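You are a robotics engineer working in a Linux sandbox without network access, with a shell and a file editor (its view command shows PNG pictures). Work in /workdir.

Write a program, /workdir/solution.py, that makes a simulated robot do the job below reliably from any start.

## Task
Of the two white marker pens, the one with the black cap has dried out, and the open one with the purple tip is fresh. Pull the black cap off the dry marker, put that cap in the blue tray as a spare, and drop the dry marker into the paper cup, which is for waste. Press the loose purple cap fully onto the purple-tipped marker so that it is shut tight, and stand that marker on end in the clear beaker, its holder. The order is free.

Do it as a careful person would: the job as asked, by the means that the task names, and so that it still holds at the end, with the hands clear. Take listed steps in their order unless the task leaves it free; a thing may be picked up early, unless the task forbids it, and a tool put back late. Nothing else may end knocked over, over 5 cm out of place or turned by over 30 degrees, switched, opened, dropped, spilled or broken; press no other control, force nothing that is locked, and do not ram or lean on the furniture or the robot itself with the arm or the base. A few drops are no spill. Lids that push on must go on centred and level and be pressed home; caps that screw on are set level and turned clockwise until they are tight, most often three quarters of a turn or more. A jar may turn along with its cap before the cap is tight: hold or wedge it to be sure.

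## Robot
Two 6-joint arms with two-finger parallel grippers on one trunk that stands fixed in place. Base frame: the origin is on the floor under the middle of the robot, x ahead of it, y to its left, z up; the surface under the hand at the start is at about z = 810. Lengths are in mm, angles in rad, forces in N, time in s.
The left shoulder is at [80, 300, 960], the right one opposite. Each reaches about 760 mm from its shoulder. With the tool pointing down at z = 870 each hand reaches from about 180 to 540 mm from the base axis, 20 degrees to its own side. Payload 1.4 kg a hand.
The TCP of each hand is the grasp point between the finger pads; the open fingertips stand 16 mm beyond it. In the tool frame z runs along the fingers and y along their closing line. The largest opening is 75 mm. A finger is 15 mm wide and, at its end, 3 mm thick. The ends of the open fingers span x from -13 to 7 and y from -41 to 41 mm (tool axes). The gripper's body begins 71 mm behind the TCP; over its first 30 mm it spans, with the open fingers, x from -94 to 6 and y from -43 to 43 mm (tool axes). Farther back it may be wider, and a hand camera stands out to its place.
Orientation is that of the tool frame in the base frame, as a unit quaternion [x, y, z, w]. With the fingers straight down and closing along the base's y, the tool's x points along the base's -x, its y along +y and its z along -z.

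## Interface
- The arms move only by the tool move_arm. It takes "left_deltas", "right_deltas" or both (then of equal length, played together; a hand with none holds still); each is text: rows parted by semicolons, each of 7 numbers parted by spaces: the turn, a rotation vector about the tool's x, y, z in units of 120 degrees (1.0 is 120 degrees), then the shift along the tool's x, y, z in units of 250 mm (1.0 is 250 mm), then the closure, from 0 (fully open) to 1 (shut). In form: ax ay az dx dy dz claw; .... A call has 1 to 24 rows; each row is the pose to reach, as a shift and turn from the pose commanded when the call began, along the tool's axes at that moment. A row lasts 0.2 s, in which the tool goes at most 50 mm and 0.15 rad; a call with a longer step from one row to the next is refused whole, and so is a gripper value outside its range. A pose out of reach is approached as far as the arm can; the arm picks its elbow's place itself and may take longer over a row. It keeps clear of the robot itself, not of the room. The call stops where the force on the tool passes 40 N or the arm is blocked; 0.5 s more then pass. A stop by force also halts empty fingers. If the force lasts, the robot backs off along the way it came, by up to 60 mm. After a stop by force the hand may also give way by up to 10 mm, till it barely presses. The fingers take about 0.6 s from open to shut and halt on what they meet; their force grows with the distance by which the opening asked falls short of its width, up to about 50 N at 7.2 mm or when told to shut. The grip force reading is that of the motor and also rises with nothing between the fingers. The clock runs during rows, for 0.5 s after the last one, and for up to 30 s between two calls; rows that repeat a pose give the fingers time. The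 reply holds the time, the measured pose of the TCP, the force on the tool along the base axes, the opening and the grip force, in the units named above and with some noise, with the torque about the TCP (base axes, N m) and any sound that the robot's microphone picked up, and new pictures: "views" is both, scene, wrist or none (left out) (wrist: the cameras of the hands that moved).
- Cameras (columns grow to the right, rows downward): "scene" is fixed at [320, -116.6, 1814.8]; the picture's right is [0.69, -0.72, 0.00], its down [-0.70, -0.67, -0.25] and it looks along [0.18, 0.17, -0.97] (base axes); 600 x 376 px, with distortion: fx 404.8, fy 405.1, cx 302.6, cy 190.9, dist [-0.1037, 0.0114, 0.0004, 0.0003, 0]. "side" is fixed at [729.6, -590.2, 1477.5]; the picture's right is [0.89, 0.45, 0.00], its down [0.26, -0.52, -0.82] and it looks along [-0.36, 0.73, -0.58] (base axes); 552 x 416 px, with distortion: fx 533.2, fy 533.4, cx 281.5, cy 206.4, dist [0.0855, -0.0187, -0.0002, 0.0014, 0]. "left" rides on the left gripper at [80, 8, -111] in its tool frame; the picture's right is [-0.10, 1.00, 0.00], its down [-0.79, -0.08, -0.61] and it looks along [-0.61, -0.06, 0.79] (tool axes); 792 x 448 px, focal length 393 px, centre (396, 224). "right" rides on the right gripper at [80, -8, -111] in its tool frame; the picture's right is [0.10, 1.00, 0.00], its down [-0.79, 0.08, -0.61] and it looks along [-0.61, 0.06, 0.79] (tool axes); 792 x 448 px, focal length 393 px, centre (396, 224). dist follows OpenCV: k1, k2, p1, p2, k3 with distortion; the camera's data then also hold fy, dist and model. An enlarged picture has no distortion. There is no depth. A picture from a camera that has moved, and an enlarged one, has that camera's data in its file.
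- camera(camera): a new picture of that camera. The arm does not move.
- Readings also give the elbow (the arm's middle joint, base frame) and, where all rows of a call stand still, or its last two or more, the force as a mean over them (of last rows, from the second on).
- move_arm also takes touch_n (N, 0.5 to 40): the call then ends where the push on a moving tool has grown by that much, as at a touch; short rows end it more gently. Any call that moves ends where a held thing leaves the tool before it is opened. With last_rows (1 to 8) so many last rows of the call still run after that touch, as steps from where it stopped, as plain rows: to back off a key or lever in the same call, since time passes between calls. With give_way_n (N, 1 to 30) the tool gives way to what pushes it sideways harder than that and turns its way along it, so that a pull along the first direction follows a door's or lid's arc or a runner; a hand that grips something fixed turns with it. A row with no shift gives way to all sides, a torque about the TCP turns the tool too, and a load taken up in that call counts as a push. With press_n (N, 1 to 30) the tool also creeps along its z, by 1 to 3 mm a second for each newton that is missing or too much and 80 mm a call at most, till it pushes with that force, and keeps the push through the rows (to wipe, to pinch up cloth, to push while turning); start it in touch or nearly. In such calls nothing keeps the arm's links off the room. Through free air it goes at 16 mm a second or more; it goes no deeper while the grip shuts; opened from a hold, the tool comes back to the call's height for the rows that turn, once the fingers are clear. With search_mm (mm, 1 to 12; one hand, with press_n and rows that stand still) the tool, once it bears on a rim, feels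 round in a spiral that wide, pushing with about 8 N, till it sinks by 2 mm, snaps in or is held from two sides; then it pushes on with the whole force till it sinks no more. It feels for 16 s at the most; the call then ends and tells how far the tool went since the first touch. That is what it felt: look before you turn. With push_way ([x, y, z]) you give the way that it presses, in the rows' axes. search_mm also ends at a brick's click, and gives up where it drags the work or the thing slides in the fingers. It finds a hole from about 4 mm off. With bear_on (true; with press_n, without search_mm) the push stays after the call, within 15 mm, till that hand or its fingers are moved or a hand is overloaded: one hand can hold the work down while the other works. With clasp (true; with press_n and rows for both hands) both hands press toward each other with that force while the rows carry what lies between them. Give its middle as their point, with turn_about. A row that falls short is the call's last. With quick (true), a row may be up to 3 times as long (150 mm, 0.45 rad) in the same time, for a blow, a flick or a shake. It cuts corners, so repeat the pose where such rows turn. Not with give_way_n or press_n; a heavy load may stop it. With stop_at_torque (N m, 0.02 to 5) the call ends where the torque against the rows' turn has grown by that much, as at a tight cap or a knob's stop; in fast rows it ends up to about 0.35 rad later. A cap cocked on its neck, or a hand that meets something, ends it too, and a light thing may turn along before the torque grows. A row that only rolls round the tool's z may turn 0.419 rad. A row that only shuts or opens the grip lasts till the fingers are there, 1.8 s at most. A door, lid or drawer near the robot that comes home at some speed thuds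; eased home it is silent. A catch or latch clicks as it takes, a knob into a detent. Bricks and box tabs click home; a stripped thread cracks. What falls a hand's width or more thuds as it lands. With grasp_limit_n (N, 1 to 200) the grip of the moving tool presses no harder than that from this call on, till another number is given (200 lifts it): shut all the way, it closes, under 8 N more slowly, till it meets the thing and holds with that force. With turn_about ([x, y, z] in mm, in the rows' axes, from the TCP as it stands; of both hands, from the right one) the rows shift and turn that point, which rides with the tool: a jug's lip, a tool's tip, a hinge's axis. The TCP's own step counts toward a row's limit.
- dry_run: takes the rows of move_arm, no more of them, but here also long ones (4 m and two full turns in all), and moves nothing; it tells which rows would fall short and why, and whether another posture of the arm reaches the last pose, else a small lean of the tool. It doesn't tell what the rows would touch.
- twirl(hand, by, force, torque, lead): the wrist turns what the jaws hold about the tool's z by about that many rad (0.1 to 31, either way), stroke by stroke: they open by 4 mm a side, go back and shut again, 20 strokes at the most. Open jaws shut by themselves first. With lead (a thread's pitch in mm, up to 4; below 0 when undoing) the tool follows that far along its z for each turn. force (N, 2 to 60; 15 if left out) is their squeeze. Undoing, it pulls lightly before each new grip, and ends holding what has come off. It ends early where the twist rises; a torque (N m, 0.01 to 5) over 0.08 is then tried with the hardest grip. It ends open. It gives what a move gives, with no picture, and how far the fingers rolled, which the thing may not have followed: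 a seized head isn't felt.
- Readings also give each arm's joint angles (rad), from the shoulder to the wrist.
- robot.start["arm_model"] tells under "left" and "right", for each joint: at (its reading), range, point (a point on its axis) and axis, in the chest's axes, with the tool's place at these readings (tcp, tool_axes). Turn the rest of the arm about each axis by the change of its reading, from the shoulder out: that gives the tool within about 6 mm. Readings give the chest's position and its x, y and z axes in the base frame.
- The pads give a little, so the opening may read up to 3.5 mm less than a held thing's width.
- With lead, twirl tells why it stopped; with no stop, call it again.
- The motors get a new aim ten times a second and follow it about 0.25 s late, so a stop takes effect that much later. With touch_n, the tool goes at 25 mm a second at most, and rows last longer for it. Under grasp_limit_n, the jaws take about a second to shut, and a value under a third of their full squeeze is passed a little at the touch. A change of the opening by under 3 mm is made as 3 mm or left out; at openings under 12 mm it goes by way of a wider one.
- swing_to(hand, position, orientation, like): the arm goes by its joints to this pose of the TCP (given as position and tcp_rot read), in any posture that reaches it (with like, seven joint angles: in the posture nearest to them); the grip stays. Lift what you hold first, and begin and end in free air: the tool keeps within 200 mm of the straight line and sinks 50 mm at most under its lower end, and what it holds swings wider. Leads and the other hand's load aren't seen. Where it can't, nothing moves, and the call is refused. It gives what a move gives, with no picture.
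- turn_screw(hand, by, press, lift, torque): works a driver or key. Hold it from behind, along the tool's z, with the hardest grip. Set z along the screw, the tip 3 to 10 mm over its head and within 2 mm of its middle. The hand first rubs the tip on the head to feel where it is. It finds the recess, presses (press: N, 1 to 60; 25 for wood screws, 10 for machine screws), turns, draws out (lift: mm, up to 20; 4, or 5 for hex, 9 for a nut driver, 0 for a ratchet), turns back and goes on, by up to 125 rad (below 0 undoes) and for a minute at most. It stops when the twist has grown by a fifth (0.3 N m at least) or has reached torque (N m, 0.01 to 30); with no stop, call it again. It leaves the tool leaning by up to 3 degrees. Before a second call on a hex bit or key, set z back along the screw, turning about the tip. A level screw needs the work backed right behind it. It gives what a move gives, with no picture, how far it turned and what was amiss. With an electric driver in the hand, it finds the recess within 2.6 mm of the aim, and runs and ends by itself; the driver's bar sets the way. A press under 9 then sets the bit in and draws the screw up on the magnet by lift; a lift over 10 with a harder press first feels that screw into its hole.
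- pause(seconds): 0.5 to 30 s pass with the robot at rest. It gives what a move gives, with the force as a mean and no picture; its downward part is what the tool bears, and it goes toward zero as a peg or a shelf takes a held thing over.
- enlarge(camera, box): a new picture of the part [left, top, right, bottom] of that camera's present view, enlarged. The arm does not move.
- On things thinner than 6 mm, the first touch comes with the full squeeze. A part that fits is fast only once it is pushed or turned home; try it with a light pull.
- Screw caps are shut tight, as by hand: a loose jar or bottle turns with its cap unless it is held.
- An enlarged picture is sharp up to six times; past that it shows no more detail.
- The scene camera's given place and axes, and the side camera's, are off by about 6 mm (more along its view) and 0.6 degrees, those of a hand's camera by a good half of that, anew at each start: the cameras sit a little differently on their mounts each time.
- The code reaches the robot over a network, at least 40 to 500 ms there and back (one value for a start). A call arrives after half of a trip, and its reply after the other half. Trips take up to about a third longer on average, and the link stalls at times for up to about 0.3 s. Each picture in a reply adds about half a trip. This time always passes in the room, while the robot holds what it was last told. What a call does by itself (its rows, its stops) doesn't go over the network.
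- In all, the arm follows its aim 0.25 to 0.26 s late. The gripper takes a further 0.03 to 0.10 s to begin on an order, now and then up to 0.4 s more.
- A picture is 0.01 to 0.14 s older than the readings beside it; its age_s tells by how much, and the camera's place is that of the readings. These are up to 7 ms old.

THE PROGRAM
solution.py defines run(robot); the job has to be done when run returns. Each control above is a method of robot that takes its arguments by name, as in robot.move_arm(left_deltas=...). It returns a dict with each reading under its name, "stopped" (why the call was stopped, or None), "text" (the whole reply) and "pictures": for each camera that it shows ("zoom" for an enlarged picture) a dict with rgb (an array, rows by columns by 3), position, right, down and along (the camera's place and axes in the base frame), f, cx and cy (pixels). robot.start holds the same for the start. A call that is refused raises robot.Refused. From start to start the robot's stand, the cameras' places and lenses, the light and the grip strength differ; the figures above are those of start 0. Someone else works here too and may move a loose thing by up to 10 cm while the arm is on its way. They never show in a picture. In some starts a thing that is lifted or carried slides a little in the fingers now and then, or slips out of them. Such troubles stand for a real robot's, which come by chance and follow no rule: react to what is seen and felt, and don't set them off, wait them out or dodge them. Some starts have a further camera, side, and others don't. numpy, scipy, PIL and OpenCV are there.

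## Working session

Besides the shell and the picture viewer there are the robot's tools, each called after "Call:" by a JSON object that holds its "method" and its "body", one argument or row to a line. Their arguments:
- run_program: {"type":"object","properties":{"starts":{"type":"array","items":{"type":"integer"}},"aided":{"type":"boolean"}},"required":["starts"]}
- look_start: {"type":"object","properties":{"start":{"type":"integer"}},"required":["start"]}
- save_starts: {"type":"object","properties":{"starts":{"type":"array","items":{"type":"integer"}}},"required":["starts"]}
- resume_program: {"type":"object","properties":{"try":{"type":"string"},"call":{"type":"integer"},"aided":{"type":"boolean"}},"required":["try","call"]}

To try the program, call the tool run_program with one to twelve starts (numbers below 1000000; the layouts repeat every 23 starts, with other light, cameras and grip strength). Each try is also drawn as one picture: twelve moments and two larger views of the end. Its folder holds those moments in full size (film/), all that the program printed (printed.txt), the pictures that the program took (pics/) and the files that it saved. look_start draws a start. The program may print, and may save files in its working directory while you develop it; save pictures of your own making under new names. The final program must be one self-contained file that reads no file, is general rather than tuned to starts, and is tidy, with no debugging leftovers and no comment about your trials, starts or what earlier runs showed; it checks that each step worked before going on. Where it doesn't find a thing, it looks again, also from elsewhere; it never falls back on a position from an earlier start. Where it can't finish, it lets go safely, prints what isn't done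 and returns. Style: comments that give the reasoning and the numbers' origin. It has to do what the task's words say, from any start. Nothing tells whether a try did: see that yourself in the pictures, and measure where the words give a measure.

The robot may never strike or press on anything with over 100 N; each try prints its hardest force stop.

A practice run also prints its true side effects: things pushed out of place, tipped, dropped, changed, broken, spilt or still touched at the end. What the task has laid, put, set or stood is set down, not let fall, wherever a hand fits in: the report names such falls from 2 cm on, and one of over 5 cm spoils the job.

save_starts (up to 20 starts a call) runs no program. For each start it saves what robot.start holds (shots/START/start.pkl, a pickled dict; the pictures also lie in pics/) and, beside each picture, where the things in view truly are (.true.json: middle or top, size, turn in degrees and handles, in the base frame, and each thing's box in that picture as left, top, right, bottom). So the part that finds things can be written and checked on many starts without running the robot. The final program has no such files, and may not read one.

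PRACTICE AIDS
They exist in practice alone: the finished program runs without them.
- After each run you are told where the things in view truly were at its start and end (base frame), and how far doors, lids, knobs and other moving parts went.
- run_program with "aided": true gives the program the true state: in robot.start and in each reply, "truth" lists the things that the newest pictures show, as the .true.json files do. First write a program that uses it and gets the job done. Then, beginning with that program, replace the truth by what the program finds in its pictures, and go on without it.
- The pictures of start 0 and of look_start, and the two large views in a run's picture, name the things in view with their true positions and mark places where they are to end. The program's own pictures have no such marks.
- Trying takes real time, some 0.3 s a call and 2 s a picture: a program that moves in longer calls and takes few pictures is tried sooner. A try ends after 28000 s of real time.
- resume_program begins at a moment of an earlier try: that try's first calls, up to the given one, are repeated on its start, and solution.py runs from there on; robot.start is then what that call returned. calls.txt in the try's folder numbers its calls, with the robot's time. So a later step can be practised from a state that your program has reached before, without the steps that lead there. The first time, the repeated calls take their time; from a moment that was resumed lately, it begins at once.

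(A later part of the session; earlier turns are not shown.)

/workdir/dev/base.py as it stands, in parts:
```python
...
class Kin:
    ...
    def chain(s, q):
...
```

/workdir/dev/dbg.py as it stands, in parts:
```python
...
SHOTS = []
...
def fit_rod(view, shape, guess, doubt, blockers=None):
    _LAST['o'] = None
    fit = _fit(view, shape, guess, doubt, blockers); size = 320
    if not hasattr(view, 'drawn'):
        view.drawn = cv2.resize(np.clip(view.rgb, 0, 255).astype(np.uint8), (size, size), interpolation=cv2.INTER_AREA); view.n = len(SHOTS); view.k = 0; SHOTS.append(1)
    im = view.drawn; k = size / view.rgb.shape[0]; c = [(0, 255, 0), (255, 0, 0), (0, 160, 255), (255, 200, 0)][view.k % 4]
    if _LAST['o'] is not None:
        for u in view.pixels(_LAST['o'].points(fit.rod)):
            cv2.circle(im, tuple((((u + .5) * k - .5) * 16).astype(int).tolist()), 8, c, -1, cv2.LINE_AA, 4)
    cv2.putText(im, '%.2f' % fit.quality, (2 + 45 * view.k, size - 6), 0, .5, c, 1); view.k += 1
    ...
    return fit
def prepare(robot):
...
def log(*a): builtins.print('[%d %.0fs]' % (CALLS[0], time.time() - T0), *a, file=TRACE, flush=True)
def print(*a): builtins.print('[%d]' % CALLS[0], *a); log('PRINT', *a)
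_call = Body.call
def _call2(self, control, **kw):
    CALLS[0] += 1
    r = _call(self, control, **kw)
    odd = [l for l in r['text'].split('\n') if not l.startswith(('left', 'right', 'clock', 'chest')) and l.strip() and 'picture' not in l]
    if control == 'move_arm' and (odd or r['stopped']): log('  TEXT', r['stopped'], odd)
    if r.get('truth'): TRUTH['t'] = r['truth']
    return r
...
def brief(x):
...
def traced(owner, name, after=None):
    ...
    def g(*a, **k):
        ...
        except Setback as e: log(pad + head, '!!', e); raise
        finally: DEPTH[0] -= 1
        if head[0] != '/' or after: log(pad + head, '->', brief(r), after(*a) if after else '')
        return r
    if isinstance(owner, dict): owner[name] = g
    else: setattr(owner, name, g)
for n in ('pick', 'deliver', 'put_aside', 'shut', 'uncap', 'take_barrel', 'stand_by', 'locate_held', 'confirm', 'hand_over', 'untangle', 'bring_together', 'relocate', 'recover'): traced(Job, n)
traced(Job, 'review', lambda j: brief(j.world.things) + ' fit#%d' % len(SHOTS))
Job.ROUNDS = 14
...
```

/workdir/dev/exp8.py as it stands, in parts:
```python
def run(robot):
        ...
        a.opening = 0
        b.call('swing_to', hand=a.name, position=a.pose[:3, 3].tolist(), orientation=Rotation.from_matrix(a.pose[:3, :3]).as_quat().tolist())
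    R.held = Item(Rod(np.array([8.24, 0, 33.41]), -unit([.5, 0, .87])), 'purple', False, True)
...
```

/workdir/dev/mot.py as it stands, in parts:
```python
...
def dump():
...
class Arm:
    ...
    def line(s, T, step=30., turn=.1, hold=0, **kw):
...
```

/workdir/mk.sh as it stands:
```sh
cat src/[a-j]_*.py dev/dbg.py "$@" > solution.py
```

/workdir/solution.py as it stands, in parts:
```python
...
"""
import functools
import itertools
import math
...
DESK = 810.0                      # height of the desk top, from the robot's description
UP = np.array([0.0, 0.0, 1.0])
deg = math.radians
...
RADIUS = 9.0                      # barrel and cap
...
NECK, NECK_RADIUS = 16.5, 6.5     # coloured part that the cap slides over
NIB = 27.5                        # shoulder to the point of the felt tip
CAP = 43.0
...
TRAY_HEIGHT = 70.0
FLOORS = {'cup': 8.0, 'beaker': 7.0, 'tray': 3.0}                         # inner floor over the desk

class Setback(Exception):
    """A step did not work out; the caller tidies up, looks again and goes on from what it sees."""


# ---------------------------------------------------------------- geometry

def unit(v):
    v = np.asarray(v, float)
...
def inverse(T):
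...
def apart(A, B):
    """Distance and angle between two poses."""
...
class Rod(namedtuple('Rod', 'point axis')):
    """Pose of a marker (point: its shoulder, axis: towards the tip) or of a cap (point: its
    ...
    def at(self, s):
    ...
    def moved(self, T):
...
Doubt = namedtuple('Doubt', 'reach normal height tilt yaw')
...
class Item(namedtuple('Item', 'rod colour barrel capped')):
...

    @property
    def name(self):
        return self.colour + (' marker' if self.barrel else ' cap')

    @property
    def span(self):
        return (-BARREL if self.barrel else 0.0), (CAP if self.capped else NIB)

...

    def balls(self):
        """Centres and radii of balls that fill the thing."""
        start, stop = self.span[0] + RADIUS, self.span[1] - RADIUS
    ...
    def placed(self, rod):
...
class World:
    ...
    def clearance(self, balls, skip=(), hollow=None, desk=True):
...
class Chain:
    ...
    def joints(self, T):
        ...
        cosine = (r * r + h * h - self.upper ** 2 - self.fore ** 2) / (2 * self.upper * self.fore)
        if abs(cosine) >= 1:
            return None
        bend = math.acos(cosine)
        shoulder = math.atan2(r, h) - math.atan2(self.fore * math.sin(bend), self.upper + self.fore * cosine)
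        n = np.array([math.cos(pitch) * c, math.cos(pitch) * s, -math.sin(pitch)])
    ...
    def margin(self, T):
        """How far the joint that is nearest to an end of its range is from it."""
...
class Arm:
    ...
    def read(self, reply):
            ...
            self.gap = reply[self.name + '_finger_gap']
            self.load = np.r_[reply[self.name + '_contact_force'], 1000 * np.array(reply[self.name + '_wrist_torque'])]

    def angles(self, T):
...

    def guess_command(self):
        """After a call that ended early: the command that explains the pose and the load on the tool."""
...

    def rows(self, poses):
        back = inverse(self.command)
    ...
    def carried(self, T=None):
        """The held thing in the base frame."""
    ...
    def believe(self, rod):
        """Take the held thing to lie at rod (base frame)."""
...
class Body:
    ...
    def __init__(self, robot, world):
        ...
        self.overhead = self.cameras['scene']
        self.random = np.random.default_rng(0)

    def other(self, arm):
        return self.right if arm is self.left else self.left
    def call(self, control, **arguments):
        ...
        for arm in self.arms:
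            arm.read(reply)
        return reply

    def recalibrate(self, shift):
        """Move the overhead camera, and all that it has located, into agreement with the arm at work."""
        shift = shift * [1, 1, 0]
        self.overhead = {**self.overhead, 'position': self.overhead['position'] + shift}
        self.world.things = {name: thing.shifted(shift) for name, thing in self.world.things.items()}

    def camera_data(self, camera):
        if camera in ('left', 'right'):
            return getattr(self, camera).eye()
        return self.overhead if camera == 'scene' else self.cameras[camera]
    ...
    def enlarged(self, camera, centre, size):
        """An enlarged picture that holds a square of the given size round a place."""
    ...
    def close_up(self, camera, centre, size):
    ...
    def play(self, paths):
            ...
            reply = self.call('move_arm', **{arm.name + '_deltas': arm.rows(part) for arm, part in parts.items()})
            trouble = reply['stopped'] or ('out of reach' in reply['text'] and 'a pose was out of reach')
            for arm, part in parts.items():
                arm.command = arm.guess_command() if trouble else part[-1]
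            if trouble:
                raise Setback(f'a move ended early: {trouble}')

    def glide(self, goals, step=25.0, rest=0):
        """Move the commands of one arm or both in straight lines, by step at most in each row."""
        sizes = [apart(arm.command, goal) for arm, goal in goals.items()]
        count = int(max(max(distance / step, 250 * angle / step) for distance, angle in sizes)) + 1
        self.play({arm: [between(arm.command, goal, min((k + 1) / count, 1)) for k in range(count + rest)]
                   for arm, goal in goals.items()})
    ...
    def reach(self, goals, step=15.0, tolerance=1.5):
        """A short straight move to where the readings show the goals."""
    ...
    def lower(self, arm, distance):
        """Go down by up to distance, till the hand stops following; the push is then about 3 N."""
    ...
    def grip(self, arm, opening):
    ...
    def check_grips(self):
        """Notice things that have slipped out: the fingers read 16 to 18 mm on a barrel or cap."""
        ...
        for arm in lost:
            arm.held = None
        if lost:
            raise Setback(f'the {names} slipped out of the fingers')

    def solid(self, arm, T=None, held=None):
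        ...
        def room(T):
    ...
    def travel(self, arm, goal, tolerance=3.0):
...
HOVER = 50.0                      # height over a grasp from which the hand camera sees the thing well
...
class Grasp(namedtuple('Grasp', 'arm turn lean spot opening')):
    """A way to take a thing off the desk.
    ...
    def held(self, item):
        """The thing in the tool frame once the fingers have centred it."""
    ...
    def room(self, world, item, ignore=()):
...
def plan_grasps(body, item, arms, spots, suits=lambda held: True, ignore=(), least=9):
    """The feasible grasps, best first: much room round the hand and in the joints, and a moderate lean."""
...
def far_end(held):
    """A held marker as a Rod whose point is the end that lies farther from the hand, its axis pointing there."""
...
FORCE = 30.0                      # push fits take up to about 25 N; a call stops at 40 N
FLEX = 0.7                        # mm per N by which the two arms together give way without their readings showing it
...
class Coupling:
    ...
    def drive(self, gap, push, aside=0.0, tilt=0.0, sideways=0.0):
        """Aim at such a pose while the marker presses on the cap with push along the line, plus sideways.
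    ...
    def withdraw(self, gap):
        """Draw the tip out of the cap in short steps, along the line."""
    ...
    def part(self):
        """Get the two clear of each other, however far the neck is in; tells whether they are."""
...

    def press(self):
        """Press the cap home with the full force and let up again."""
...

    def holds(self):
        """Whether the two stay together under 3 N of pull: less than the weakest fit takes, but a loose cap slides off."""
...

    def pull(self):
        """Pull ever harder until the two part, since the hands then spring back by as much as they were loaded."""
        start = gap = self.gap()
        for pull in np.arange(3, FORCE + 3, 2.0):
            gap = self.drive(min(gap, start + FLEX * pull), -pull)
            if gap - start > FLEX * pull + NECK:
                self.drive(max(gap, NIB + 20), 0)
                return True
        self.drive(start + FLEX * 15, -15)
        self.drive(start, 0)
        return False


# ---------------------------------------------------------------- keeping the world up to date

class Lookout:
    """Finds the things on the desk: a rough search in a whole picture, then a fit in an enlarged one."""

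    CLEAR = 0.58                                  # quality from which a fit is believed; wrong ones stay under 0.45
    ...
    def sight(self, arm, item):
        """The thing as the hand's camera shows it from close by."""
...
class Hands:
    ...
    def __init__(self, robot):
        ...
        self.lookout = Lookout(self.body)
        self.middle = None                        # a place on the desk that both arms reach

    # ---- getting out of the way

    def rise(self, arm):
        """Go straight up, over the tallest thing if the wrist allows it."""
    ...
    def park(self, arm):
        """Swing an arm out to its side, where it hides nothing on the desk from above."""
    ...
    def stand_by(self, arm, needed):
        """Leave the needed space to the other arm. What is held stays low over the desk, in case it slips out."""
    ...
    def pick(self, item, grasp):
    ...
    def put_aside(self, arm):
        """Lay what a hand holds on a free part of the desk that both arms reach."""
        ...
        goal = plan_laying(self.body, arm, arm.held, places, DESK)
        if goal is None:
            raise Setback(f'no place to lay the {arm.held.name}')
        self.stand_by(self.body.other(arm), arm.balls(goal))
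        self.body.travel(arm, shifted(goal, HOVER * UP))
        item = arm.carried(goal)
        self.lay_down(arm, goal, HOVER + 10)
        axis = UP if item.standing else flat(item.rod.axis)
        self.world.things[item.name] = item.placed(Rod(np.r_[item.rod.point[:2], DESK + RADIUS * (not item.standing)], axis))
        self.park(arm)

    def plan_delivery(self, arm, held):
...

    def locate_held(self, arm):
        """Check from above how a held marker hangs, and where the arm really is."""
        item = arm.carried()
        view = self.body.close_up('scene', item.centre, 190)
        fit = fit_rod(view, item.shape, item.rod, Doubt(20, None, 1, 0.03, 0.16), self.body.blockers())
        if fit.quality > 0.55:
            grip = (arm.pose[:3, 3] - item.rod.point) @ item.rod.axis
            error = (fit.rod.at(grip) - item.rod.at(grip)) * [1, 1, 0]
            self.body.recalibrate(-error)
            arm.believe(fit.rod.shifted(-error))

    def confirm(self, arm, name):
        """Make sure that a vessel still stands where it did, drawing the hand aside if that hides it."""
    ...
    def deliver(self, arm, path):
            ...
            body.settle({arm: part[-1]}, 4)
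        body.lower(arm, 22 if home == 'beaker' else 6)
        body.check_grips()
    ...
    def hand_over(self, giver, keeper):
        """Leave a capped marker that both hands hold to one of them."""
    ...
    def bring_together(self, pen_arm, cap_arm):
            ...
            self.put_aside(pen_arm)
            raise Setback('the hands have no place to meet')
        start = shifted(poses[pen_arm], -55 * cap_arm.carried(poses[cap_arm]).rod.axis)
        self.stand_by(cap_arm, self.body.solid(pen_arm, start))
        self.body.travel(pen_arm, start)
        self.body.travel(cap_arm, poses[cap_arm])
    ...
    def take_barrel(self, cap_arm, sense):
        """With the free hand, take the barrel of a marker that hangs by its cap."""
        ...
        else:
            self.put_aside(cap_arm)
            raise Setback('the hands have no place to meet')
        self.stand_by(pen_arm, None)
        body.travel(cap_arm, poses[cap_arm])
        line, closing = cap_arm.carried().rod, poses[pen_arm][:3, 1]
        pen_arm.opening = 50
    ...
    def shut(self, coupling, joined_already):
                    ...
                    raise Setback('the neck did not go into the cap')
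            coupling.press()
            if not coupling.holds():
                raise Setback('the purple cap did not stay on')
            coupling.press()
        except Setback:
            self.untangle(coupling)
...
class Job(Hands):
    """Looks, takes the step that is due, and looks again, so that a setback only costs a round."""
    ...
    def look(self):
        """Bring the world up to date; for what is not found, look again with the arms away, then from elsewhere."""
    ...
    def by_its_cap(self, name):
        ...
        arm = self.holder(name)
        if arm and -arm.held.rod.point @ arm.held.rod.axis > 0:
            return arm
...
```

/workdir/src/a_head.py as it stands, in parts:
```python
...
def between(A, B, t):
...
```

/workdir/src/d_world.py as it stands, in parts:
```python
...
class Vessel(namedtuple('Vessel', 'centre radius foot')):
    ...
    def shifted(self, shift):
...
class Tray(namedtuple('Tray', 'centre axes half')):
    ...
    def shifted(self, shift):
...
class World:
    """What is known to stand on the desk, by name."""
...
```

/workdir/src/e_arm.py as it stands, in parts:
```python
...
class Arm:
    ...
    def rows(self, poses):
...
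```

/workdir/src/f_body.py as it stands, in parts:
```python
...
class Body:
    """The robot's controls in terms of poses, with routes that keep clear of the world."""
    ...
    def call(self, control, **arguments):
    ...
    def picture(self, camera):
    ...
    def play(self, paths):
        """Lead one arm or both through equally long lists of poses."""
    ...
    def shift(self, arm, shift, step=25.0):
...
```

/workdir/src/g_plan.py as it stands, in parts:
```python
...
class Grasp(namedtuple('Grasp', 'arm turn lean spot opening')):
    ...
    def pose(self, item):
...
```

View /workdir/runs/016_start0/film.png

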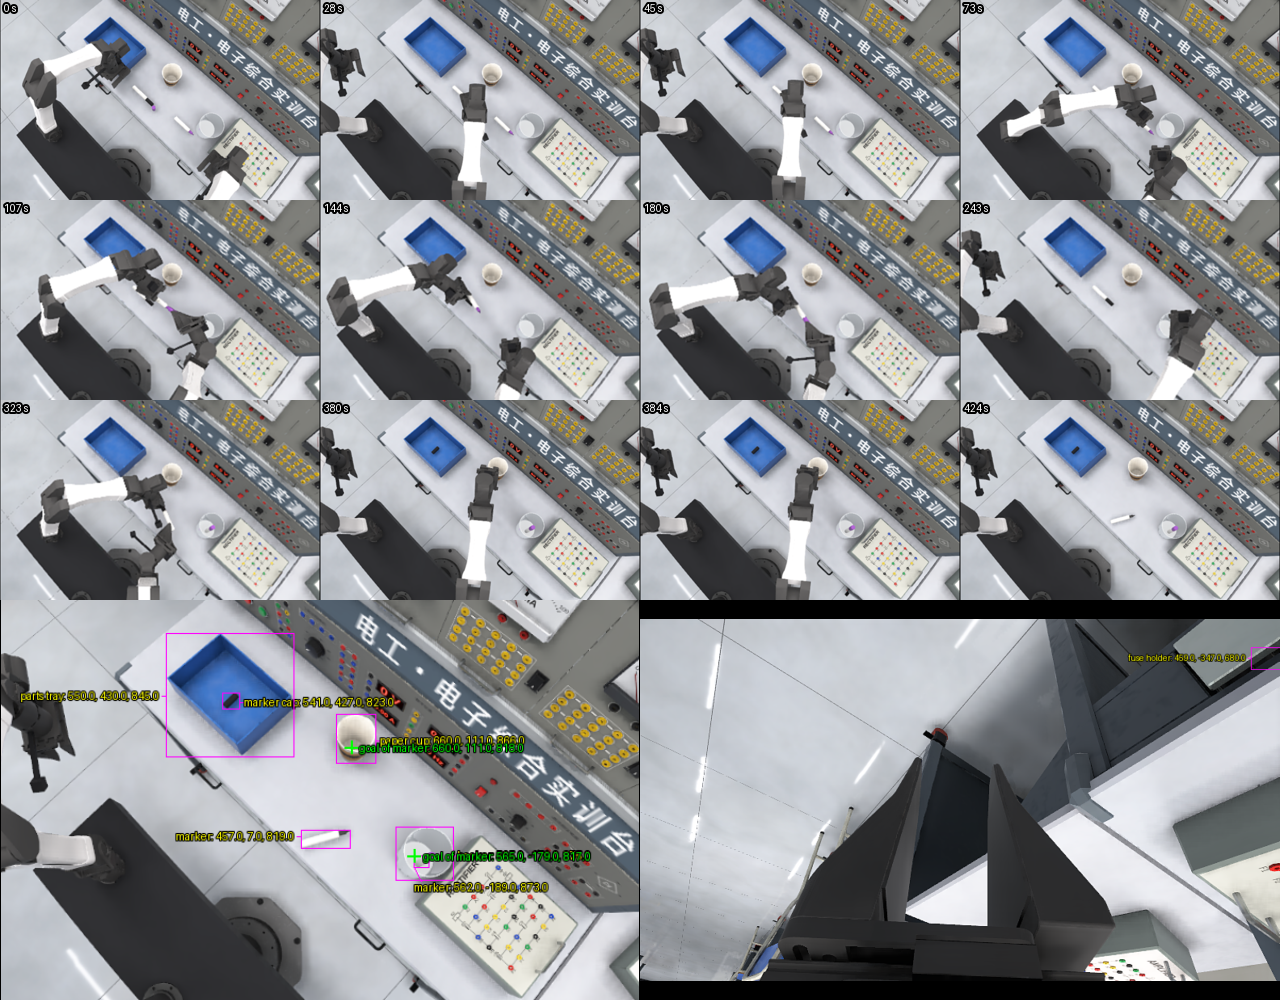

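```bash
cd /workdir && sed -i "s/if not l.startswith(('left', 'right', 'clock', 'chest'))/if not l.startswith(('left', 'right', 'clock', 'chest', 'stops so far'))/" dev/dbg.py && cat > tr.sh <<'E'
#!/bin/sh
# tr.sh run from to [width]
grep -v "rim \|look $\|None \['stops so far" runs/$1/trace.txt | awk -F'[][ ]' -v a=$2 -v b=$3 '$2>=a && $2<=b' | sed 's/ [0-9]*s\]/]/; s/-> None//; s/  */ /g' | cut -c1-${4:-170}
E
chmod +x tr.sh; ./tr.sh 016_start0 168 205; echo; ./tr.sh 016_start3 112 137; grep -n "^24[6-8]\b" runs/016_start0/calls.txt | cut -c1-600; sed -n 1,3p runs/016_start0/calls.txt | cut -c1-200
```

```text
[168] grip left 32 32.4 [454. 51.7 979.9]
[172] /look black marker:black marker+ [467.6 124.5 819. ] [-0.01 -1. 0. ] tray:[550. 425. 880.] [ 88. 130.] cup:[615.8 102.1 922. ] beaker:[ 556.8 -176.9 940. ] fit#20
[172] plan_insertion right purple marker+ [10.3 -1.4 30.4] [-0.47 -0. -0.88] beaker -> [12: T[ 521.5 -187.1 1081.6] z[ 0.55 0.38 -0.75] x[-0.49 -0.58 -0.65] .. T[ 552. -1
[172] deliver right [12: T[ 521.5 -187.1 1081.6] z[ 0.55 0.38 -0.75] x[-0.49 -0.58 -0.65] .. T[ 552. -179.5 947.1] z[ 0.34 0.33 -0.88] x[-0.63 -0.61 -0.47]]
[172] stand_by left
[174] travel left T[180. 507.7 975. ] z[ 0.09 0.15 -0.98] x[-0.49 -0.85 -0.17] off 22.9
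[177] travel right T[ 521.5 -187.1 1081.6] z[ 0.55 0.38 -0.75] x[-0.49 -0.58 -0.65] off 2.8
[177] locate_held right
[178] confirm right beaker
[179] travel right T[ 457.7 -251.3 1084.3] z[ 0.55 0.38 -0.74] x[-0.49 -0.57 -0.66] off 3.0
[180] plan_insertion right purple marker+ [10.3 -1.4 30.4] [-0.47 -0. -0.88] beaker T[ 521.5 -187.1 1081.6] z[ 0.55 0.38 -0.75] x[-0.49 -0.58 -0.65] -> [12: T[ 521.5 -187
[183] travel right T[ 521.5 -187.1 1081.6] z[ 0.55 0.38 -0.75] x[-0.49 -0.58 -0.65] off 2.5
[191] lower right 22 [ 554. -178.1 937.7] lag [ 1.6 -0.45 14.24] F [4.1 0.4 6.2]
[192] grip right 32 32.0 [ 554. -178.7 938.2]
[196] /look beaker:[ 556.8 -176.9 940. ] cup:[616.8 103.1 922. ] tray:[550. 425. 880.] [ 88. 130.] black marker:black marker+ [467.5 124.5 819. ] [-0.01 -1. 0. ] fit#22
[196] plan_grasps black marker+ [467.5 124.5 819. ] [-0.01 -1. 0. ] [1: left .. left] [1: 24 .. 24] -> [20: grasp(left turn 180 lean 10 s 24 o 42) .. grasp(left turn 0 le
[196] pick black marker+ [467.5 124.5 819. ] [-0.01 -1. 0. ] grasp(left turn 180 lean 10 s 24 o 42)
[196] stand_by right
[198] travel right T[ 180. -507.9 975. ] z[ 0.09 -0.15 -0.98] x[-0.49 0.85 -0.17] off 3.4
[202] travel left T[467.3 103.3 878. ] z[-0. -0.17 -0.98] x[ 0.01 0.98 -0.17] off 1.0

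[112] drive 0.20 8 -> -2.22 aside [ 0.3 -0.1 0.4] ang 0.4 F [5.1 8.2 0.1] [-0.6 -6.5 -0.2]
[113] drive -5.25 15 -> -5.69 aside [ 0.3 -0.1 0.5] ang 0.9 F [ 4.5 17.4 -0.7] [ -4.3 -13. -1.2]
[114] drive -5.69 21 -> -8.54 aside [ 0.4 -0.1 0.7] ang 1.2 F [ 2.8 21.2 -0.6] [ -5.1 -19.4 1. ]
[115] drive -8.54 26 -> -11.15 aside [ 0.9 -0.3 1.2] ang 1.5 F [ 6. 25.8 -0.7] [ -5.6 -22.4 -0.4]
[116] drive -11.15 30.00 -> -13.09 aside [ 0.7 -0.2 1.9] ang 1.7 F [10.3 30.1 -1.1] [ -5.8 -26.8 -0.3]
[117] drive -13.09 30.00 -> -13.27 aside [ 0.6 -0.2 1.8] ang 1.4 F [ 4.1 26.5 -1.5] [ -8.6 -27.5 1.2]
[118] drive -5.25 15 -> -6.03 aside [ 0.5 -0.1 1. ] ang 1.4 F [ 2.4 11.5 -1.1] [ -3.6 -14.1 2.1]
[119] drive -0.00 0 -> 3.72 aside [ 0.2 -0.1 0.5] ang 1.9 F [-4.6 -1.1 -1.2] [ 2.3 0.4 -1.6]
[119] plan_insertion right purple marker+ [10. 0.6 32.8] [-0.45 -0. -0.89] beaker -> [12: T[ 525.7 -186.9 1083.8] z[ 0.54 0.37 -0.76] x[-0.5 -0.59 -0.64] .. T[ 556.7 -179
[119] hand_over left right
[120] grip left 32 32.5 [483.4 130.4 927.7]
[124] /look black marker:black marker+ [468.2 127.2 819. ] [ 0.01 -1. -0. ] tray:[549. 430. 880.] [132. 91.] cup:[619.6 108.4 922. ] beaker:[ 560.6 -175.6 940. ] fit#15
[124] plan_insertion right purple marker+ [10. 0.6 32.8] [-0.45 -0. -0.89] beaker -> [12: T[ 525.6 -187.8 1083.8] z[ 0.54 0.37 -0.76] x[-0.5 -0.59 -0.64] .. T[ 556.7 -180
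[124] deliver right [12: T[ 525.6 -187.8 1083.8] z[ 0.54 0.37 -0.76] x[-0.5 -0.59 -0.64] .. T[ 556.7 -180.1 949.3] z[ 0.33 0.31 -0.89] x[-0.64 -0.62 -0.45]]
[124] stand_by left
[126] travel left T[179.9 507.8 975. ] z[ 0.09 0.15 -0.98] x[-0.49 -0.85 -0.17] off 2.7
[130] travel right T[ 525.6 -187.8 1083.8] z[ 0.54 0.37 -0.76] x[-0.5 -0.59 -0.64] off 1.0
[130] locate_held right
[131] recalibrate [18.47 1.97 -0. ] 
[131] confirm right beaker
[132] plan_insertion right purple marker+ [-5.3 -2.6 11.2] [-0.51 -0.01 -0.86] beaker T[ 525.6 -187.8 1083.8] z[ 0.54 0.37 -0.76] x[-0.5 -0.59 -0.64] 
[132] /deliver !! no way into the beaker
[132] PRINT Setback: no way into the beaker
[132] recover 
[136] /look cup:[638.1 110.4 922. ] beaker:[ 579.1 -172.6 940. ] tray:[567. 433. 880.] [132. 91.] black marker:black marker+ [486.7 129.3 819. ] [ 0.01 -1. -0. ] fit#17
[136] plan_insertion right purple marker+ [-5.3 -2.6 11.2] [-0.51 -0.01 -0.86] beaker 
[136] put_aside right
[136] plan_laying right purple marker+ [-5.3 -2.6 11.2] [-0.51 -0.01 -0.86] [14: [476.31 10. 810. ] .. [ 516.31 -120. 810. ]] 810.00 
[136] /put_aside !! no place to lay the purple marker
[136] PRINT Setback: no place to lay the purple marker
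[136] recover 
246:246 332.1 s move_arm
247:247 334.6 s move_arm
248:248 336.1 s move_arm
1 1.6 s move_arm
2 6.1 s move_arm
3 7.5 s move_arm
```

```bash
cd /workdir && cat > dev/exp11.py <<'E'
def run(robot):
    prepare(robot); b = Body(robot, World()); R = b.right
    R.opening = 0
    cv2.imwrite('own.png', b.picture('right')['rgb'][:, :, ::-1])
    cv2.imwrite('top.png', b.picture('scene')['rgb'][:, :, ::-1])
    print(brief(R.pose), R.load)
    r = b.call('swing_to', hand='right', position=R.pose[:3, 3].tolist(), orientation=Rotation.from_matrix(R.pose[:3, :3]).as_quat().tolist(), like=robot.start['right_joint angles'])
    print(r['text'].replace('\n', ' | ')); print(brief(R.pose), R.load, R.gap)
    R.command = R.pose.copy()
    for k in range(2):
        b.play({R: [R.command] * 2}); print(brief(R.pose), R.load, R.gap)
    far = shifted(R.command, np.array([200, 0, 100.]))
    r = b.call('move_arm', right_deltas=R.rows([between(R.command, far, t) for t in np.linspace(0.1, 1, 10)]))
    print(r['text'].replace('\n', ' | ')); print(brief(R.pose), R.load, R.gap)
    R.command = R.pose.copy(); b.shift(R, np.array([-30, 0, 0.])); print(brief(R.pose), R.load, R.gap)
E
sh mk.sh dev/exp11.py
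```

```text
(no output)
```

Call:
{"method": "resume_program", "body": {
  "try": "runs/016_start2",
  "call": 214
}}

```text
start 2: the program ran to its end; ended at 298 s after 10 calls; force stops 0; side effects: board marker is still touched; picture: runs/017_start2/film.png
truly, at the start (base frame, mm): marker middle [420.0, 161.0, 819.0], turned 0.0 degrees; paper cup middle [570.0, 110.0, 866.0], turned 0.0 degrees; marker middle [450.0, -89.0, 819.0], turned 0.0 degrees; beaker middle [510.0, -170.0, 875.0], turned 0.0 degrees; experiment module middle [540.0, -390.0, 860.0], turned 0.0 degrees; first desk right drawer middle [492.0, -230.0, 691.0], slid to 0.0 (shut 0.0, open 320.0); marker cap middle [420.0, 108.0, 819.0], turned 0.0 degrees; parts tray middle [500.0, 430.0, 845.0], turned 90.0 degrees; marker cap middle [410.0, 70.0, 831.0], turned 0.0 degrees; first desk left drawer middle [492.0, 370.0, 691.0], slid to 0.0 (shut 0.0, open 320.0); first power console direct voltage knob middle [701.0, -280.0, 930.0], turned to 0.0 degrees (shut 0.0, open 240.0); first power console direct current switch middle [705.0, -180.0, 910.0], turned to -7.0 degrees (shut -7.0, open 7.0); first power console voltage knob middle [701.0, 330.0, 925.0], turned to -0.0 degrees (shut 0.0, open 228.0)
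truly, at the end (base frame, mm): marker middle [548.0, 109.0, 998.0], turned -9.0 degrees; paper cup middle [570.0, 110.0, 866.0], turned 0.0 degrees; marker middle [498.0, -185.0, 873.0], turned -17.0 degrees; beaker middle [510.0, -170.0, 875.0], turned 0.0 degrees; first power console voltage knob middle [701.0, 330.0, 925.0], turned to -0.0 degrees (shut 0.0, open 228.0); first resistance box tens knob middle [740.0, 121.0, 1265.0], turned to 0.0 degrees (shut 0.0, open 270.0); marker cap middle [498.0, -185.0, 926.0], turned -15.0 degrees; first power console direct current switch middle [705.0, -180.0, 910.0], turned to -7.0 degrees (shut -7.0, open 7.0); parts tray middle [500.0, 430.0, 845.0], turned 90.0 degrees; first milliammeter input switch middle [744.0, -108.0, 1245.0], turned to -7.0 degrees (shut -7.0, open 7.0); marker cap middle [508.0, 434.0, 823.0], turned 179.0 degrees; first reverse contactor plunger middle [677.0, 377.0, 1287.0], slid to -0.0 (shut 0.0, open 5.0); first milliammeter pointer middle [743.0, -11.0, 1352.0], turned to -0.0 degrees (shut 0.0, open 88.0); first power console direct voltage knob middle [701.0, -280.0, 930.0], turned to 0.0 degrees (shut 0.0, open 240.0); first desk left drawer middle [492.0, 370.0, 691.0], slid to 0.0 (shut 0.0, open 320.0)
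truly, parts that move: first desk right drawer slides from 0 (shut) to 320 (open) mm: 0 at the start, 0 to 0 on the way, 0 at the end; first desk left drawer slides from 0 (shut) to 320 (open) mm: 0 at the start, 0 to 0 on the way, 0 at the end; first power console direct voltage knob turns from 0 (shut) to 240 (open) degrees: 0 at the start, 0 to 0 on the way, 0 at the end; first power console direct current switch turns from -7 (shut) to 7 (open) degrees: -7 at the start, -7 to -7 on the way, -7 at the end; first power console voltage knob turns from 0 (shut) to 228 (open) degrees: -0 at the start, -0 to -0 on the way, -0 at the end; first voltmeter input switch turns from -7 (shut) to 7 (open) degrees: -7 at the start, -7 to -7 on the way, -7 at the end; first milliammeter input switch turns from -7 (shut) to 7 (open) degrees: -7 at the start, -7 to -7 on the way, -7 at the end; first milliammeter pointer turns from 0 (shut) to 88 (open) degrees: -0 at the start, -0 to -0 on the way, -0 at the end
[2] T[ 567.4  111.6 1048.3] z[ 0.67  0.55 -0.5 ] x[-0.39 -0.31 -0.87] [ -6.7  -4.8  -2.3  10.  -40.  -60. ]
[3] clock: 293.4 | left_position: [180.1, 509.0, 977.0] | left_tcp_rot: [-0.499, 0.862, 0.046, 0.074] | left_contact_force: [1.5, 0.7, 0.1] | left_wrist_torque: [0.01, 0.02, -0.02] | left_finger_gap: 31.6 | left_gripper_force: 0.0 | left_joint angles: [-1.047, -0.112, 0.0, 1.927, 1.152, 1.576, 0.002] | left_elbow: [55.1, 292.0, 1221.9] | right_position: [566.3, 112.7, 1048.2] | right_tcp_rot: [-0.29, 0.816, 0.17, 0.471] | right_contact_force: [-4.4, -3.5, -2.4] | right_wrist_torque: [0.07, -0.07, 0.04] | right_finger_gap: 16.8 | right_gripper_force: 52.9 | right_joint angles: [0.682, 0.915, 0.0, 0.552, 0.625, 1.567, 0.002] | right_elbow: [237.9, -155.2, 1121.0] | chest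 position: [-0.1, -0.0, 959.8] | chest axes: [[1.0, 0.0, 0.0], [0.0, 1.0, 0.0], [0.0, 0.0, 1.0]]
[3] T[ 566.3  112.7 1048.2] z[ 0.67  0.55 -0.5 ] x[-0.39 -0.31 -0.87] [ -4.4  -3.5  -2.4  70.  -70.   40. ] 16.8
[4] T[ 566.7  112.1 1048.5] z[ 0.67  0.55 -0.5 ] x[-0.39 -0.31 -0.87] [ -0.2   0.5   0.3  20.  -20.    0. ] 16.8
[5] T[ 566.7  112.1 1048.5] z[ 0.67  0.55 -0.5 ] x[-0.39 -0.31 -0.87] [  0.3  -0.1  -0.5   0.  -20.  -20. ] 16.8
[6] clock: 296.6 | left_position: [180.1, 509.0, 977.0] | left_tcp_rot: [-0.499, 0.862, 0.046, 0.074] | left_contact_force: [1.2, 0.2, 0.4] | left_wrist_torque: [-0.01, 0.01, -0.01] | left_finger_gap: 31.6 | left_gripper_force: 0.1 | left_joint angles: [-1.045, -0.112, 0.0, 1.927, 1.152, 1.576, 0.002] | left_elbow: [55.1, 292.0, 1221.9] | right_position: [571.8, 113.1, 1058.3] | right_tcp_rot: [-0.288, 0.813, 0.172, 0.477] | right_contact_force: [-5.4, -3.9, -1.4] | right_wrist_torque: [0.07, -0.06, -0.04] | right_finger_gap: 16.8 | right_gripper_force: 52.9 | right_joint angles: [0.677, 1.019, 0.0, 0.316, 0.742, 1.564, 0.0] | right_elbow: [251.0, -147.2, 1098.1] | right hand out of reach, approached as far as the arm can: row 1 (row 1: the arm is stretched; short by 14.0 mm and 0.0 rad) | right joints allow a turn about the tool's z of: [2.094, -2.094] | chest position: [-0.1, -0.0, 959.8] | chest axes: [[1.0, 0.0, 0.0], [0.0, 1.0, 0.0], [0.0, 0.0, 1.0]]
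[6] T[ 571.8  113.1 1058.3] z[ 0.68  0.55 -0.49] x[-0.38 -0.3  -0.87] [ -5.4  -3.9  -1.4  70.  -60.  -40. ] 16.8
[7] T[ 547.4  110.  1039.9] z[ 0.66  0.54 -0.52] x[-0.4  -0.33 -0.86] [ 10.1   7.9   2.6 -70.   80.   40. ] 16.8
```

```bash
cd /workdir && python mont.py v/m.png 3 520 runs/017_start2/own.png runs/017_start2/top.png runs/016_start3/fit015.png runs/016_start2/fit014.png runs/016_start2/fit020.png runs/016_start2/fit018.png
```

```text
(no output)
```

View /workdir/v/m.png

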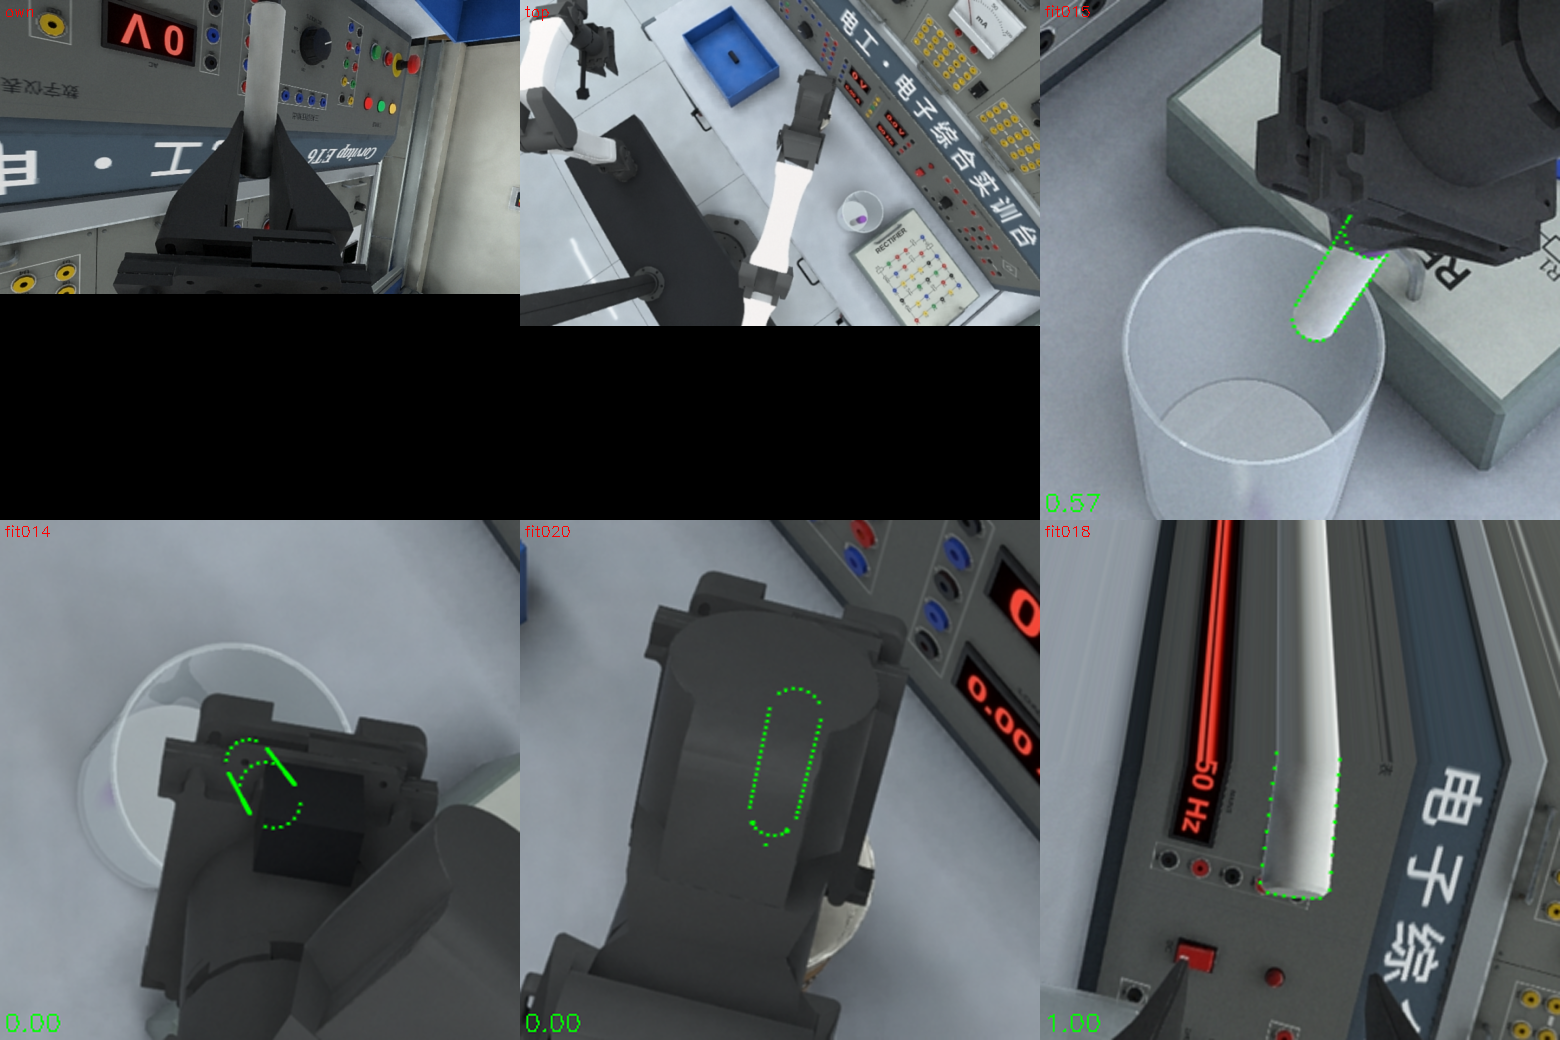

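```bash
cd /workdir && cat > ed.py <<'E'
def sub(path, old, new):
    path = path if '/' in path else 'src/' + [f for f in __import__('os').listdir('src') if f.startswith(path + '_')][0]
    s = open(path).read(); assert s.count(old) == 1, (path, old, s.count(old)); open(path, 'w').write(s.replace(old, new))
def cut(path, start, stop, new=''):
    path = path if '/' in path else 'src/' + [f for f in __import__('os').listdir('src') if f.startswith(path + '_')][0]
    s = open(path).read(); assert s.count(start) == 1, (path, start, s.count(start)); a = s.index(start); b = s.index(stop, a + 1) if stop else len(s)
    open(path, 'w').write(s[:a] + new + s[b:])
E
python - <<'E'
from ed import *
sub('a', "'beaker': 7.0", "'beaker': 4.0")
sub('a', '''goes on from what it sees."""
''', '''goes on from what it sees."""


class Halted(Setback):
    """A move ended before its goal: by force, or at the end of the arm's reach."""
''')
cut('e', '    def guess_command(self):', '    def rows(self')
sub('e', '''        if abs(cosine) >= 1:
            return None
        bend = math.acos(cosine)
''', '''        if abs(cosine) >= 1.06:                   # a few mm beyond still count as stretched: the model is no more exact
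            return None
        cosine = max(-1.0, min(1.0, cosine))
        bend = math.acos(cosine)
''')
sub('e', '''            self.load = np.r_[reply[self.name + '_contact_force'], 1000 * np.array(reply[self.name + '_wrist_torque'])]
''', '''            self.readings = reply[self.name + '_joint angles']
''')
sub('f', '''        self.random = np.random.default_rng(0)
''', '''        self.random = np.random.default_rng(0)
        self.heard = ''                           # the latest sound
''')
sub('f', '''            arm.read(reply)
        return reply
''', '''            arm.read(reply)
        self.heard = next((line for line in reply['text'].split('\\n') if line.startswith('heard')), self.heard)
        return reply

    def resync(self, arm):
        """Rows count from the commanded pose, which a halt leaves uncertain; swing_to sets it outright."""
        arm.command = arm.pose.copy()
        with contextlib.suppress(Setback):
            self.call('swing_to', hand=arm.name, position=arm.pose[:3, 3].tolist(), like=arm.readings,
                      orientation=Rotation.from_matrix(arm.pose[:3, :3]).as_quat().tolist())
''')
sub('a', 'import functools\n', 'import contextlib\nimport functools\n')
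cut('f', "            trouble = reply['stopped'] or", "    def glide(", '''            for arm, part in parts.items():
                arm.command = part[-1]
            if reply['stopped'] or 'out of reach' in reply['text']:
                for arm in parts:
                    self.resync(arm)
                if reply['stopped'] or any(apart(arm.pose, part[-1])[0] > 20 for arm, part in parts.items()):
                    self.check_grips()
                    raise Halted(f"a move ended early: {reply['stopped'] or 'out of reach'}")

''')
cut('h', "    def press(self):", "    def holds(self)", '''    def press(self, most=FORCE + 4):
        """Press ever harder, till one step past the snap of the cap going home; returns the force reached."""
        self.body.heard, gap, reached = '', min(self.gap(), 3), 0
        with contextlib.suppress(Halted):         # friction adds to the force reading, which may then end the call
            for push in (8, 13, 18, 22, 25, 28, 31, 34):
                snapped = 'snap' in self.body.heard
                if push <= most:
                    gap, reached = self.drive(gap - 0.5 * FLEX * (push - reached), push), push
                if snapped:
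                    break
            self.drive(gap + 0.5 * FLEX * reached, reached / 2)
        self.drive(0, 0)
        return reached

''')
cut('h', "    def pull(self):", None, '''    def pull(self):
        """Pull ever harder until the two part, since the hands then spring back by as much as they were loaded."""
        start = gap = self.gap()
        with contextlib.suppress(Halted):
            for pull in np.arange(3, FORCE + 5, 2.0):
                gap = self.drive(min(gap, start + FLEX * pull), -pull)
                if gap - start > FLEX * pull + NECK:
                    break
        if self.gap() - start < FLEX * pull + NECK:
            self.drive(start + FLEX * pull / 2, -pull / 2)
            self.drive(start, 0)
            return False
        if self.gap() < NIB + 25:
            self.withdraw(NIB + 25)
        return True


''')
sub('j', '''            coupling.press()
            if not coupling.holds():
                raise Setback('the purple cap did not stay on')
            coupling.press()
''', '''            force = coupling.press()
            snapped = 'snap' in self.body.heard
            if not (snapped or force >= 25) or not coupling.holds():
                raise Setback('the purple cap did not go home')
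            coupling.press(min(force, 25))        # in case the trial pull has eased it
''')
cut('j', "    def locate_held(self", "    def confirm(", '''    def locate_held(self, arm):
        """See in the hand's camera whether a marker has slid or turned between the pads."""
        item = arm.carried()
        near = item.rod.at((arm.pose[:3, 3] - item.rod.point) @ item.rod.axis) + 25 * far_end(arm.held).moved(arm.pose).axis
        fit = fit_rod(self.body.close_up(arm.name, near, 170), item.shape, item.rod, Doubt(18, None, 6, 0.15, 0.0), arm.balls(arm.pose))
        # One camera tells depth only roughly, so small differences are put down to that.
        if fit.quality > 0.6 and np.linalg.norm(far_end(item.placed(fit.rod.moved(inverse(arm.pose)))._replace()).point - far_end(arm.held).point) > 12:
            arm.believe(fit.rod)

''')
sub('j', '''        if fit.quality > 0.6 and np.linalg.norm(far_end(item.placed(fit.rod.moved(inverse(arm.pose)))._replace()).point - far_end(arm.held).point) > 12:
            arm.believe(fit.rod)
''', '''        seen = item.placed(fit.rod.moved(inverse(arm.pose)))
        if fit.quality > 0.6 and np.linalg.norm(far_end(seen).point - far_end(arm.held).point) > 12:
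            arm.held = seen
''')
sub('j', "body.lower(arm, 22 if home == 'beaker' else 6)", "body.lower(arm, 35 if home == 'beaker' else 6)")
sub('j', '''        finally:
            self.world.things.pop(item.name)
''', '''            self.sightings.append(body.overhead['position'])
        finally:
            self.world.things.pop(item.name)
            # Each sighting also holds the unread error of its arm and posture; the mean is nearer the truth.
            body.recalibrate(np.mean(self.sightings or [body.cameras['scene']['position']], 0) - body.overhead['position'])
''')
sub('j', '''        self.middle = None                        # a place on the desk that both arms reach
''', '''        self.middle = None                        # a place on the desk that both arms reach
        self.sightings = []                       # where each successful pick has put the overhead camera
''')
sub('j', '''        if goal is None:
            raise Setback(f'no place to lay the {arm.held.name}')
''', '''        if goal is None:
            other = self.body.other(arm)
            if not (arm.held.barrel and arm.held.by_cap) or other.held:
                raise Setback(f'no place to lay the {arm.held.name}')
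            self.take_barrel(arm, 1)              # held end on, it can't be laid flat
            return self.hand_over(arm, other)
''')
sub('j', '''        self.world.things[item.name] = item.placed(Rod(np.r_[item.rod.point[:2], DESK + RADIUS * (not item.standing)], axis))
        self.park(arm)
''', '''        self.world.things[item.name] = item.placed(Rod(np.r_[item.rod.point[:2], DESK + RADIUS * (not item.standing)], axis))
        return self.park(arm)
''')
sub('j', '''        else:
            self.put_aside(cap_arm)
            raise Setback('the hands have no place to meet')
        self.stand_by(pen_arm, None)
''', '''        else:
            raise Setback('the hands have no place to meet')
        self.park(pen_arm)
''')
sub('j', "if arm and -arm.held.rod.point @ arm.held.rod.axis > 0:", "if arm and arm.held.by_cap:")
sub('d', '''    def balls(self):
        """Centres and radii of balls that fill''', '''    @property
    def by_cap(self):
        """Of a held thing: whether the fingers are on its cap."""
        return self.capped and self.rod.point @ self.rod.axis < 0

    def balls(self):
        """Centres and radii of balls that fill''')
sub('j', '''                arm.held = None
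            if self.world.clearance(''', '''                arm.held = None
            if apart(arm.pose, arm.command)[0] > 15:
                self.body.resync(arm)
            if self.world.clearance(''')
sub('dev/dbg.py', '''CALLS[0] += 1
    r = _call(self, control, **kw)
''', '''CALLS[0] += 1
    r = _call(self, control, **kw)
    for a in self.arms:
        if a.name + '_contact_force' in r: a.load = np.array(r[a.name + '_contact_force'])
''')
sub('dev/dbg.py', "'locate_held', 'confirm'", "'confirm'")
sub('dev/dbg.py', "traced(Job, 'review'", "traced(Job, 'locate_held', lambda j, a: brief(a.held) + ' fit#%d' % (len(SHOTS) - 1))\ntraced(Job, 'review'")
sub('dev/dbg.py', "    if not hasattr(view, 'drawn'):", "    if getattr(fit_rod, 'loud', 0): log('      fit', fit.quality, fit.rod)\n    if not hasattr(view, 'drawn'):")
E
cat > dev/exp12.py <<'E'
def run(robot):
    """Lay the purple cap on its side and photograph both ends."""
    prepare(robot); j = Job(robot); b = j.body; R = b.right
    for arm in b.arms: j.rise(arm); j.park(arm)
    j.look(); cap = j.world.things['purple cap']
    g = [g for g in plan_grasps(b, cap, [R], [29]) if g.lean > 0.6][0]
    j.pick(cap, g)
    goal = shifted(g.pose(cap), np.array([10, -60, 0.]))
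    b.travel(R, shifted(goal, 50 * UP)); b.reach({R: shifted(goal, 3 * UP)})
    b.grip(R, 42); R.held = None
    b.shift(R, 9 * UP); b.shift(R, 45 * R.pose[:3, 1] * [1, 1, 0], 10); b.shift(R, 60 * UP); j.park(R)
    j.look(); cap = j.world.things['purple cap']; print(brief(cap))
    data = []
    for turn, lean in itertools.product((0, np.pi), (-20, 0, 25)):
        for arm in b.arms:
            g = Grasp(arm, turn, deg(lean), CAP / 2, 42); T = shifted(g.pose(cap), HOVER * UP)
            if arm.chain.margin(T) > 0.1 and g.room(j.world, cap) > 9:
                j.park(b.other(arm)); arm.opening = 42; b.travel(arm, T)
                seen = j.lookout.sight(arm, cap); pic = b.enlarged(arm.name, seen.centre, 80)
                data.append((turn, lean, {k: v for k, v in pic.items()}, tuple(seen.rod))); print(turn, lean, arm.name, brief(seen)); break
    pickle.dump(data, open('ends.pkl', 'wb'))
E
sh mk.sh dev/exp12.py && python -c "import ast;ast.parse(open('solution.py').read())"
```

```text
(no output)
```

Call:
{"method": "run_program", "body": {
  "starts": [2]
}}

```text
start 2: the program ran to its end; ended at 96 s after 64 calls; force stops 0; side effects: none; picture: runs/018_start2/film.png
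truly, at the start (base frame, mm): marker middle [420.0, 161.0, 819.0], turned 0.0 degrees; paper cup middle [570.0, 110.0, 866.0], turned 0.0 degrees; marker middle [450.0, -89.0, 819.0], turned 0.0 degrees; beaker middle [510.0, -170.0, 875.0], turned 0.0 degrees; experiment module middle [540.0, -390.0, 860.0], turned 0.0 degrees; first desk right drawer middle [492.0, -230.0, 691.0], slid to 0.0 (shut 0.0, open 320.0); marker cap middle [420.0, 108.0, 819.0], turned 0.0 degrees; parts tray middle [500.0, 430.0, 845.0], turned 90.0 degrees; marker cap middle [410.0, 70.0, 831.0], turned 0.0 degrees; first desk left drawer middle [492.0, 370.0, 691.0], slid to 0.0 (shut 0.0, open 320.0); first power console direct voltage knob middle [701.0, -280.0, 930.0], turned to 0.0 degrees (shut 0.0, open 240.0); first power console direct current switch middle [705.0, -180.0, 910.0], turned to -7.0 degrees (shut -7.0, open 7.0); first power console voltage knob middle [701.0, 330.0, 925.0], turned to -0.0 degrees (shut 0.0, open 228.0)
truly, at the end (base frame, mm): marker middle [420.0, 161.0, 819.0], turned 0.0 degrees; paper cup middle [570.0, 110.0, 866.0], turned 0.0 degrees; marker middle [450.0, -89.0, 819.0], turned 0.0 degrees; beaker middle [510.0, -170.0, 875.0], turned 0.0 degrees; marker cap middle [379.0, 4.0, 819.0], turned -112.0 degrees; marker cap middle [420.0, 108.0, 819.0], turned 0.0 degrees; first desk right drawer middle [492.0, -230.0, 691.0], slid to 0.0 (shut 0.0, open 320.0); parts tray middle [500.0, 430.0, 845.0], turned 90.0 degrees; first power console direct current switch middle [705.0, -180.0, 910.0], turned to -7.0 degrees (shut -7.0, open 7.0); first desk left drawer middle [492.0, 370.0, 691.0], slid to 0.0 (shut 0.0, open 320.0); experiment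 module middle [540.0, -390.0, 860.0], turned 0.0 degrees; first power console direct voltage knob middle [701.0, -280.0, 930.0], turned to 0.0 degrees (shut 0.0, open 240.0)
truly, parts that move: first desk right drawer slides from 0 (shut) to 320 (open) mm: 0 at the start, 0 to 0 on the way, 0 at the end; first desk left drawer slides from 0 (shut) to 320 (open) mm: 0 at the start, 0 to 0 on the way, 0 at the end; first power console direct voltage knob turns from 0 (shut) to 240 (open) degrees: 0 at the start, 0 to 0 on the way, 0 at the end; first power console direct current switch turns from -7 (shut) to 7 (open) degrees: -7 at the start, -7 to -7 on the way, -7 at the end; first power console voltage knob turns from 0 (shut) to 228 (open) degrees: -0 at the start, -0 to -0 on the way, -0 at the end; first voltmeter input switch turns from -7 (shut) to 7 (open) degrees: -7 at the start, -7 to -7 on the way, -7 at the end; first milliammeter input switch turns from -7 (shut) to 7 (open) degrees: -7 at the start, -7 to -7 on the way, -7 at the end; first milliammeter pointer turns from 0 (shut) to 88 (open) degrees: -0 at the start, -0 to -0 on the way, -0 at the end
[43] purple cap [402.7   7.9 819. ] [-0.93  0.38 -0.  ]
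[48] 0 0 left purple cap [397.7  -2.5 815. ] [-0.93  0.36 -0.01]
[52] 0 25 left purple cap [402.3  -6.5 812.4] [-0.93  0.36 -0.02]
[59] 3.141592653589793 -20 right purple cap [396.6   0.2 810.4] [-0.93  0.37 -0.01]
[64] 3.141592653589793 0 right purple cap [394.9  -0.3 810.5] [-0.93  0.38 -0.01]
```

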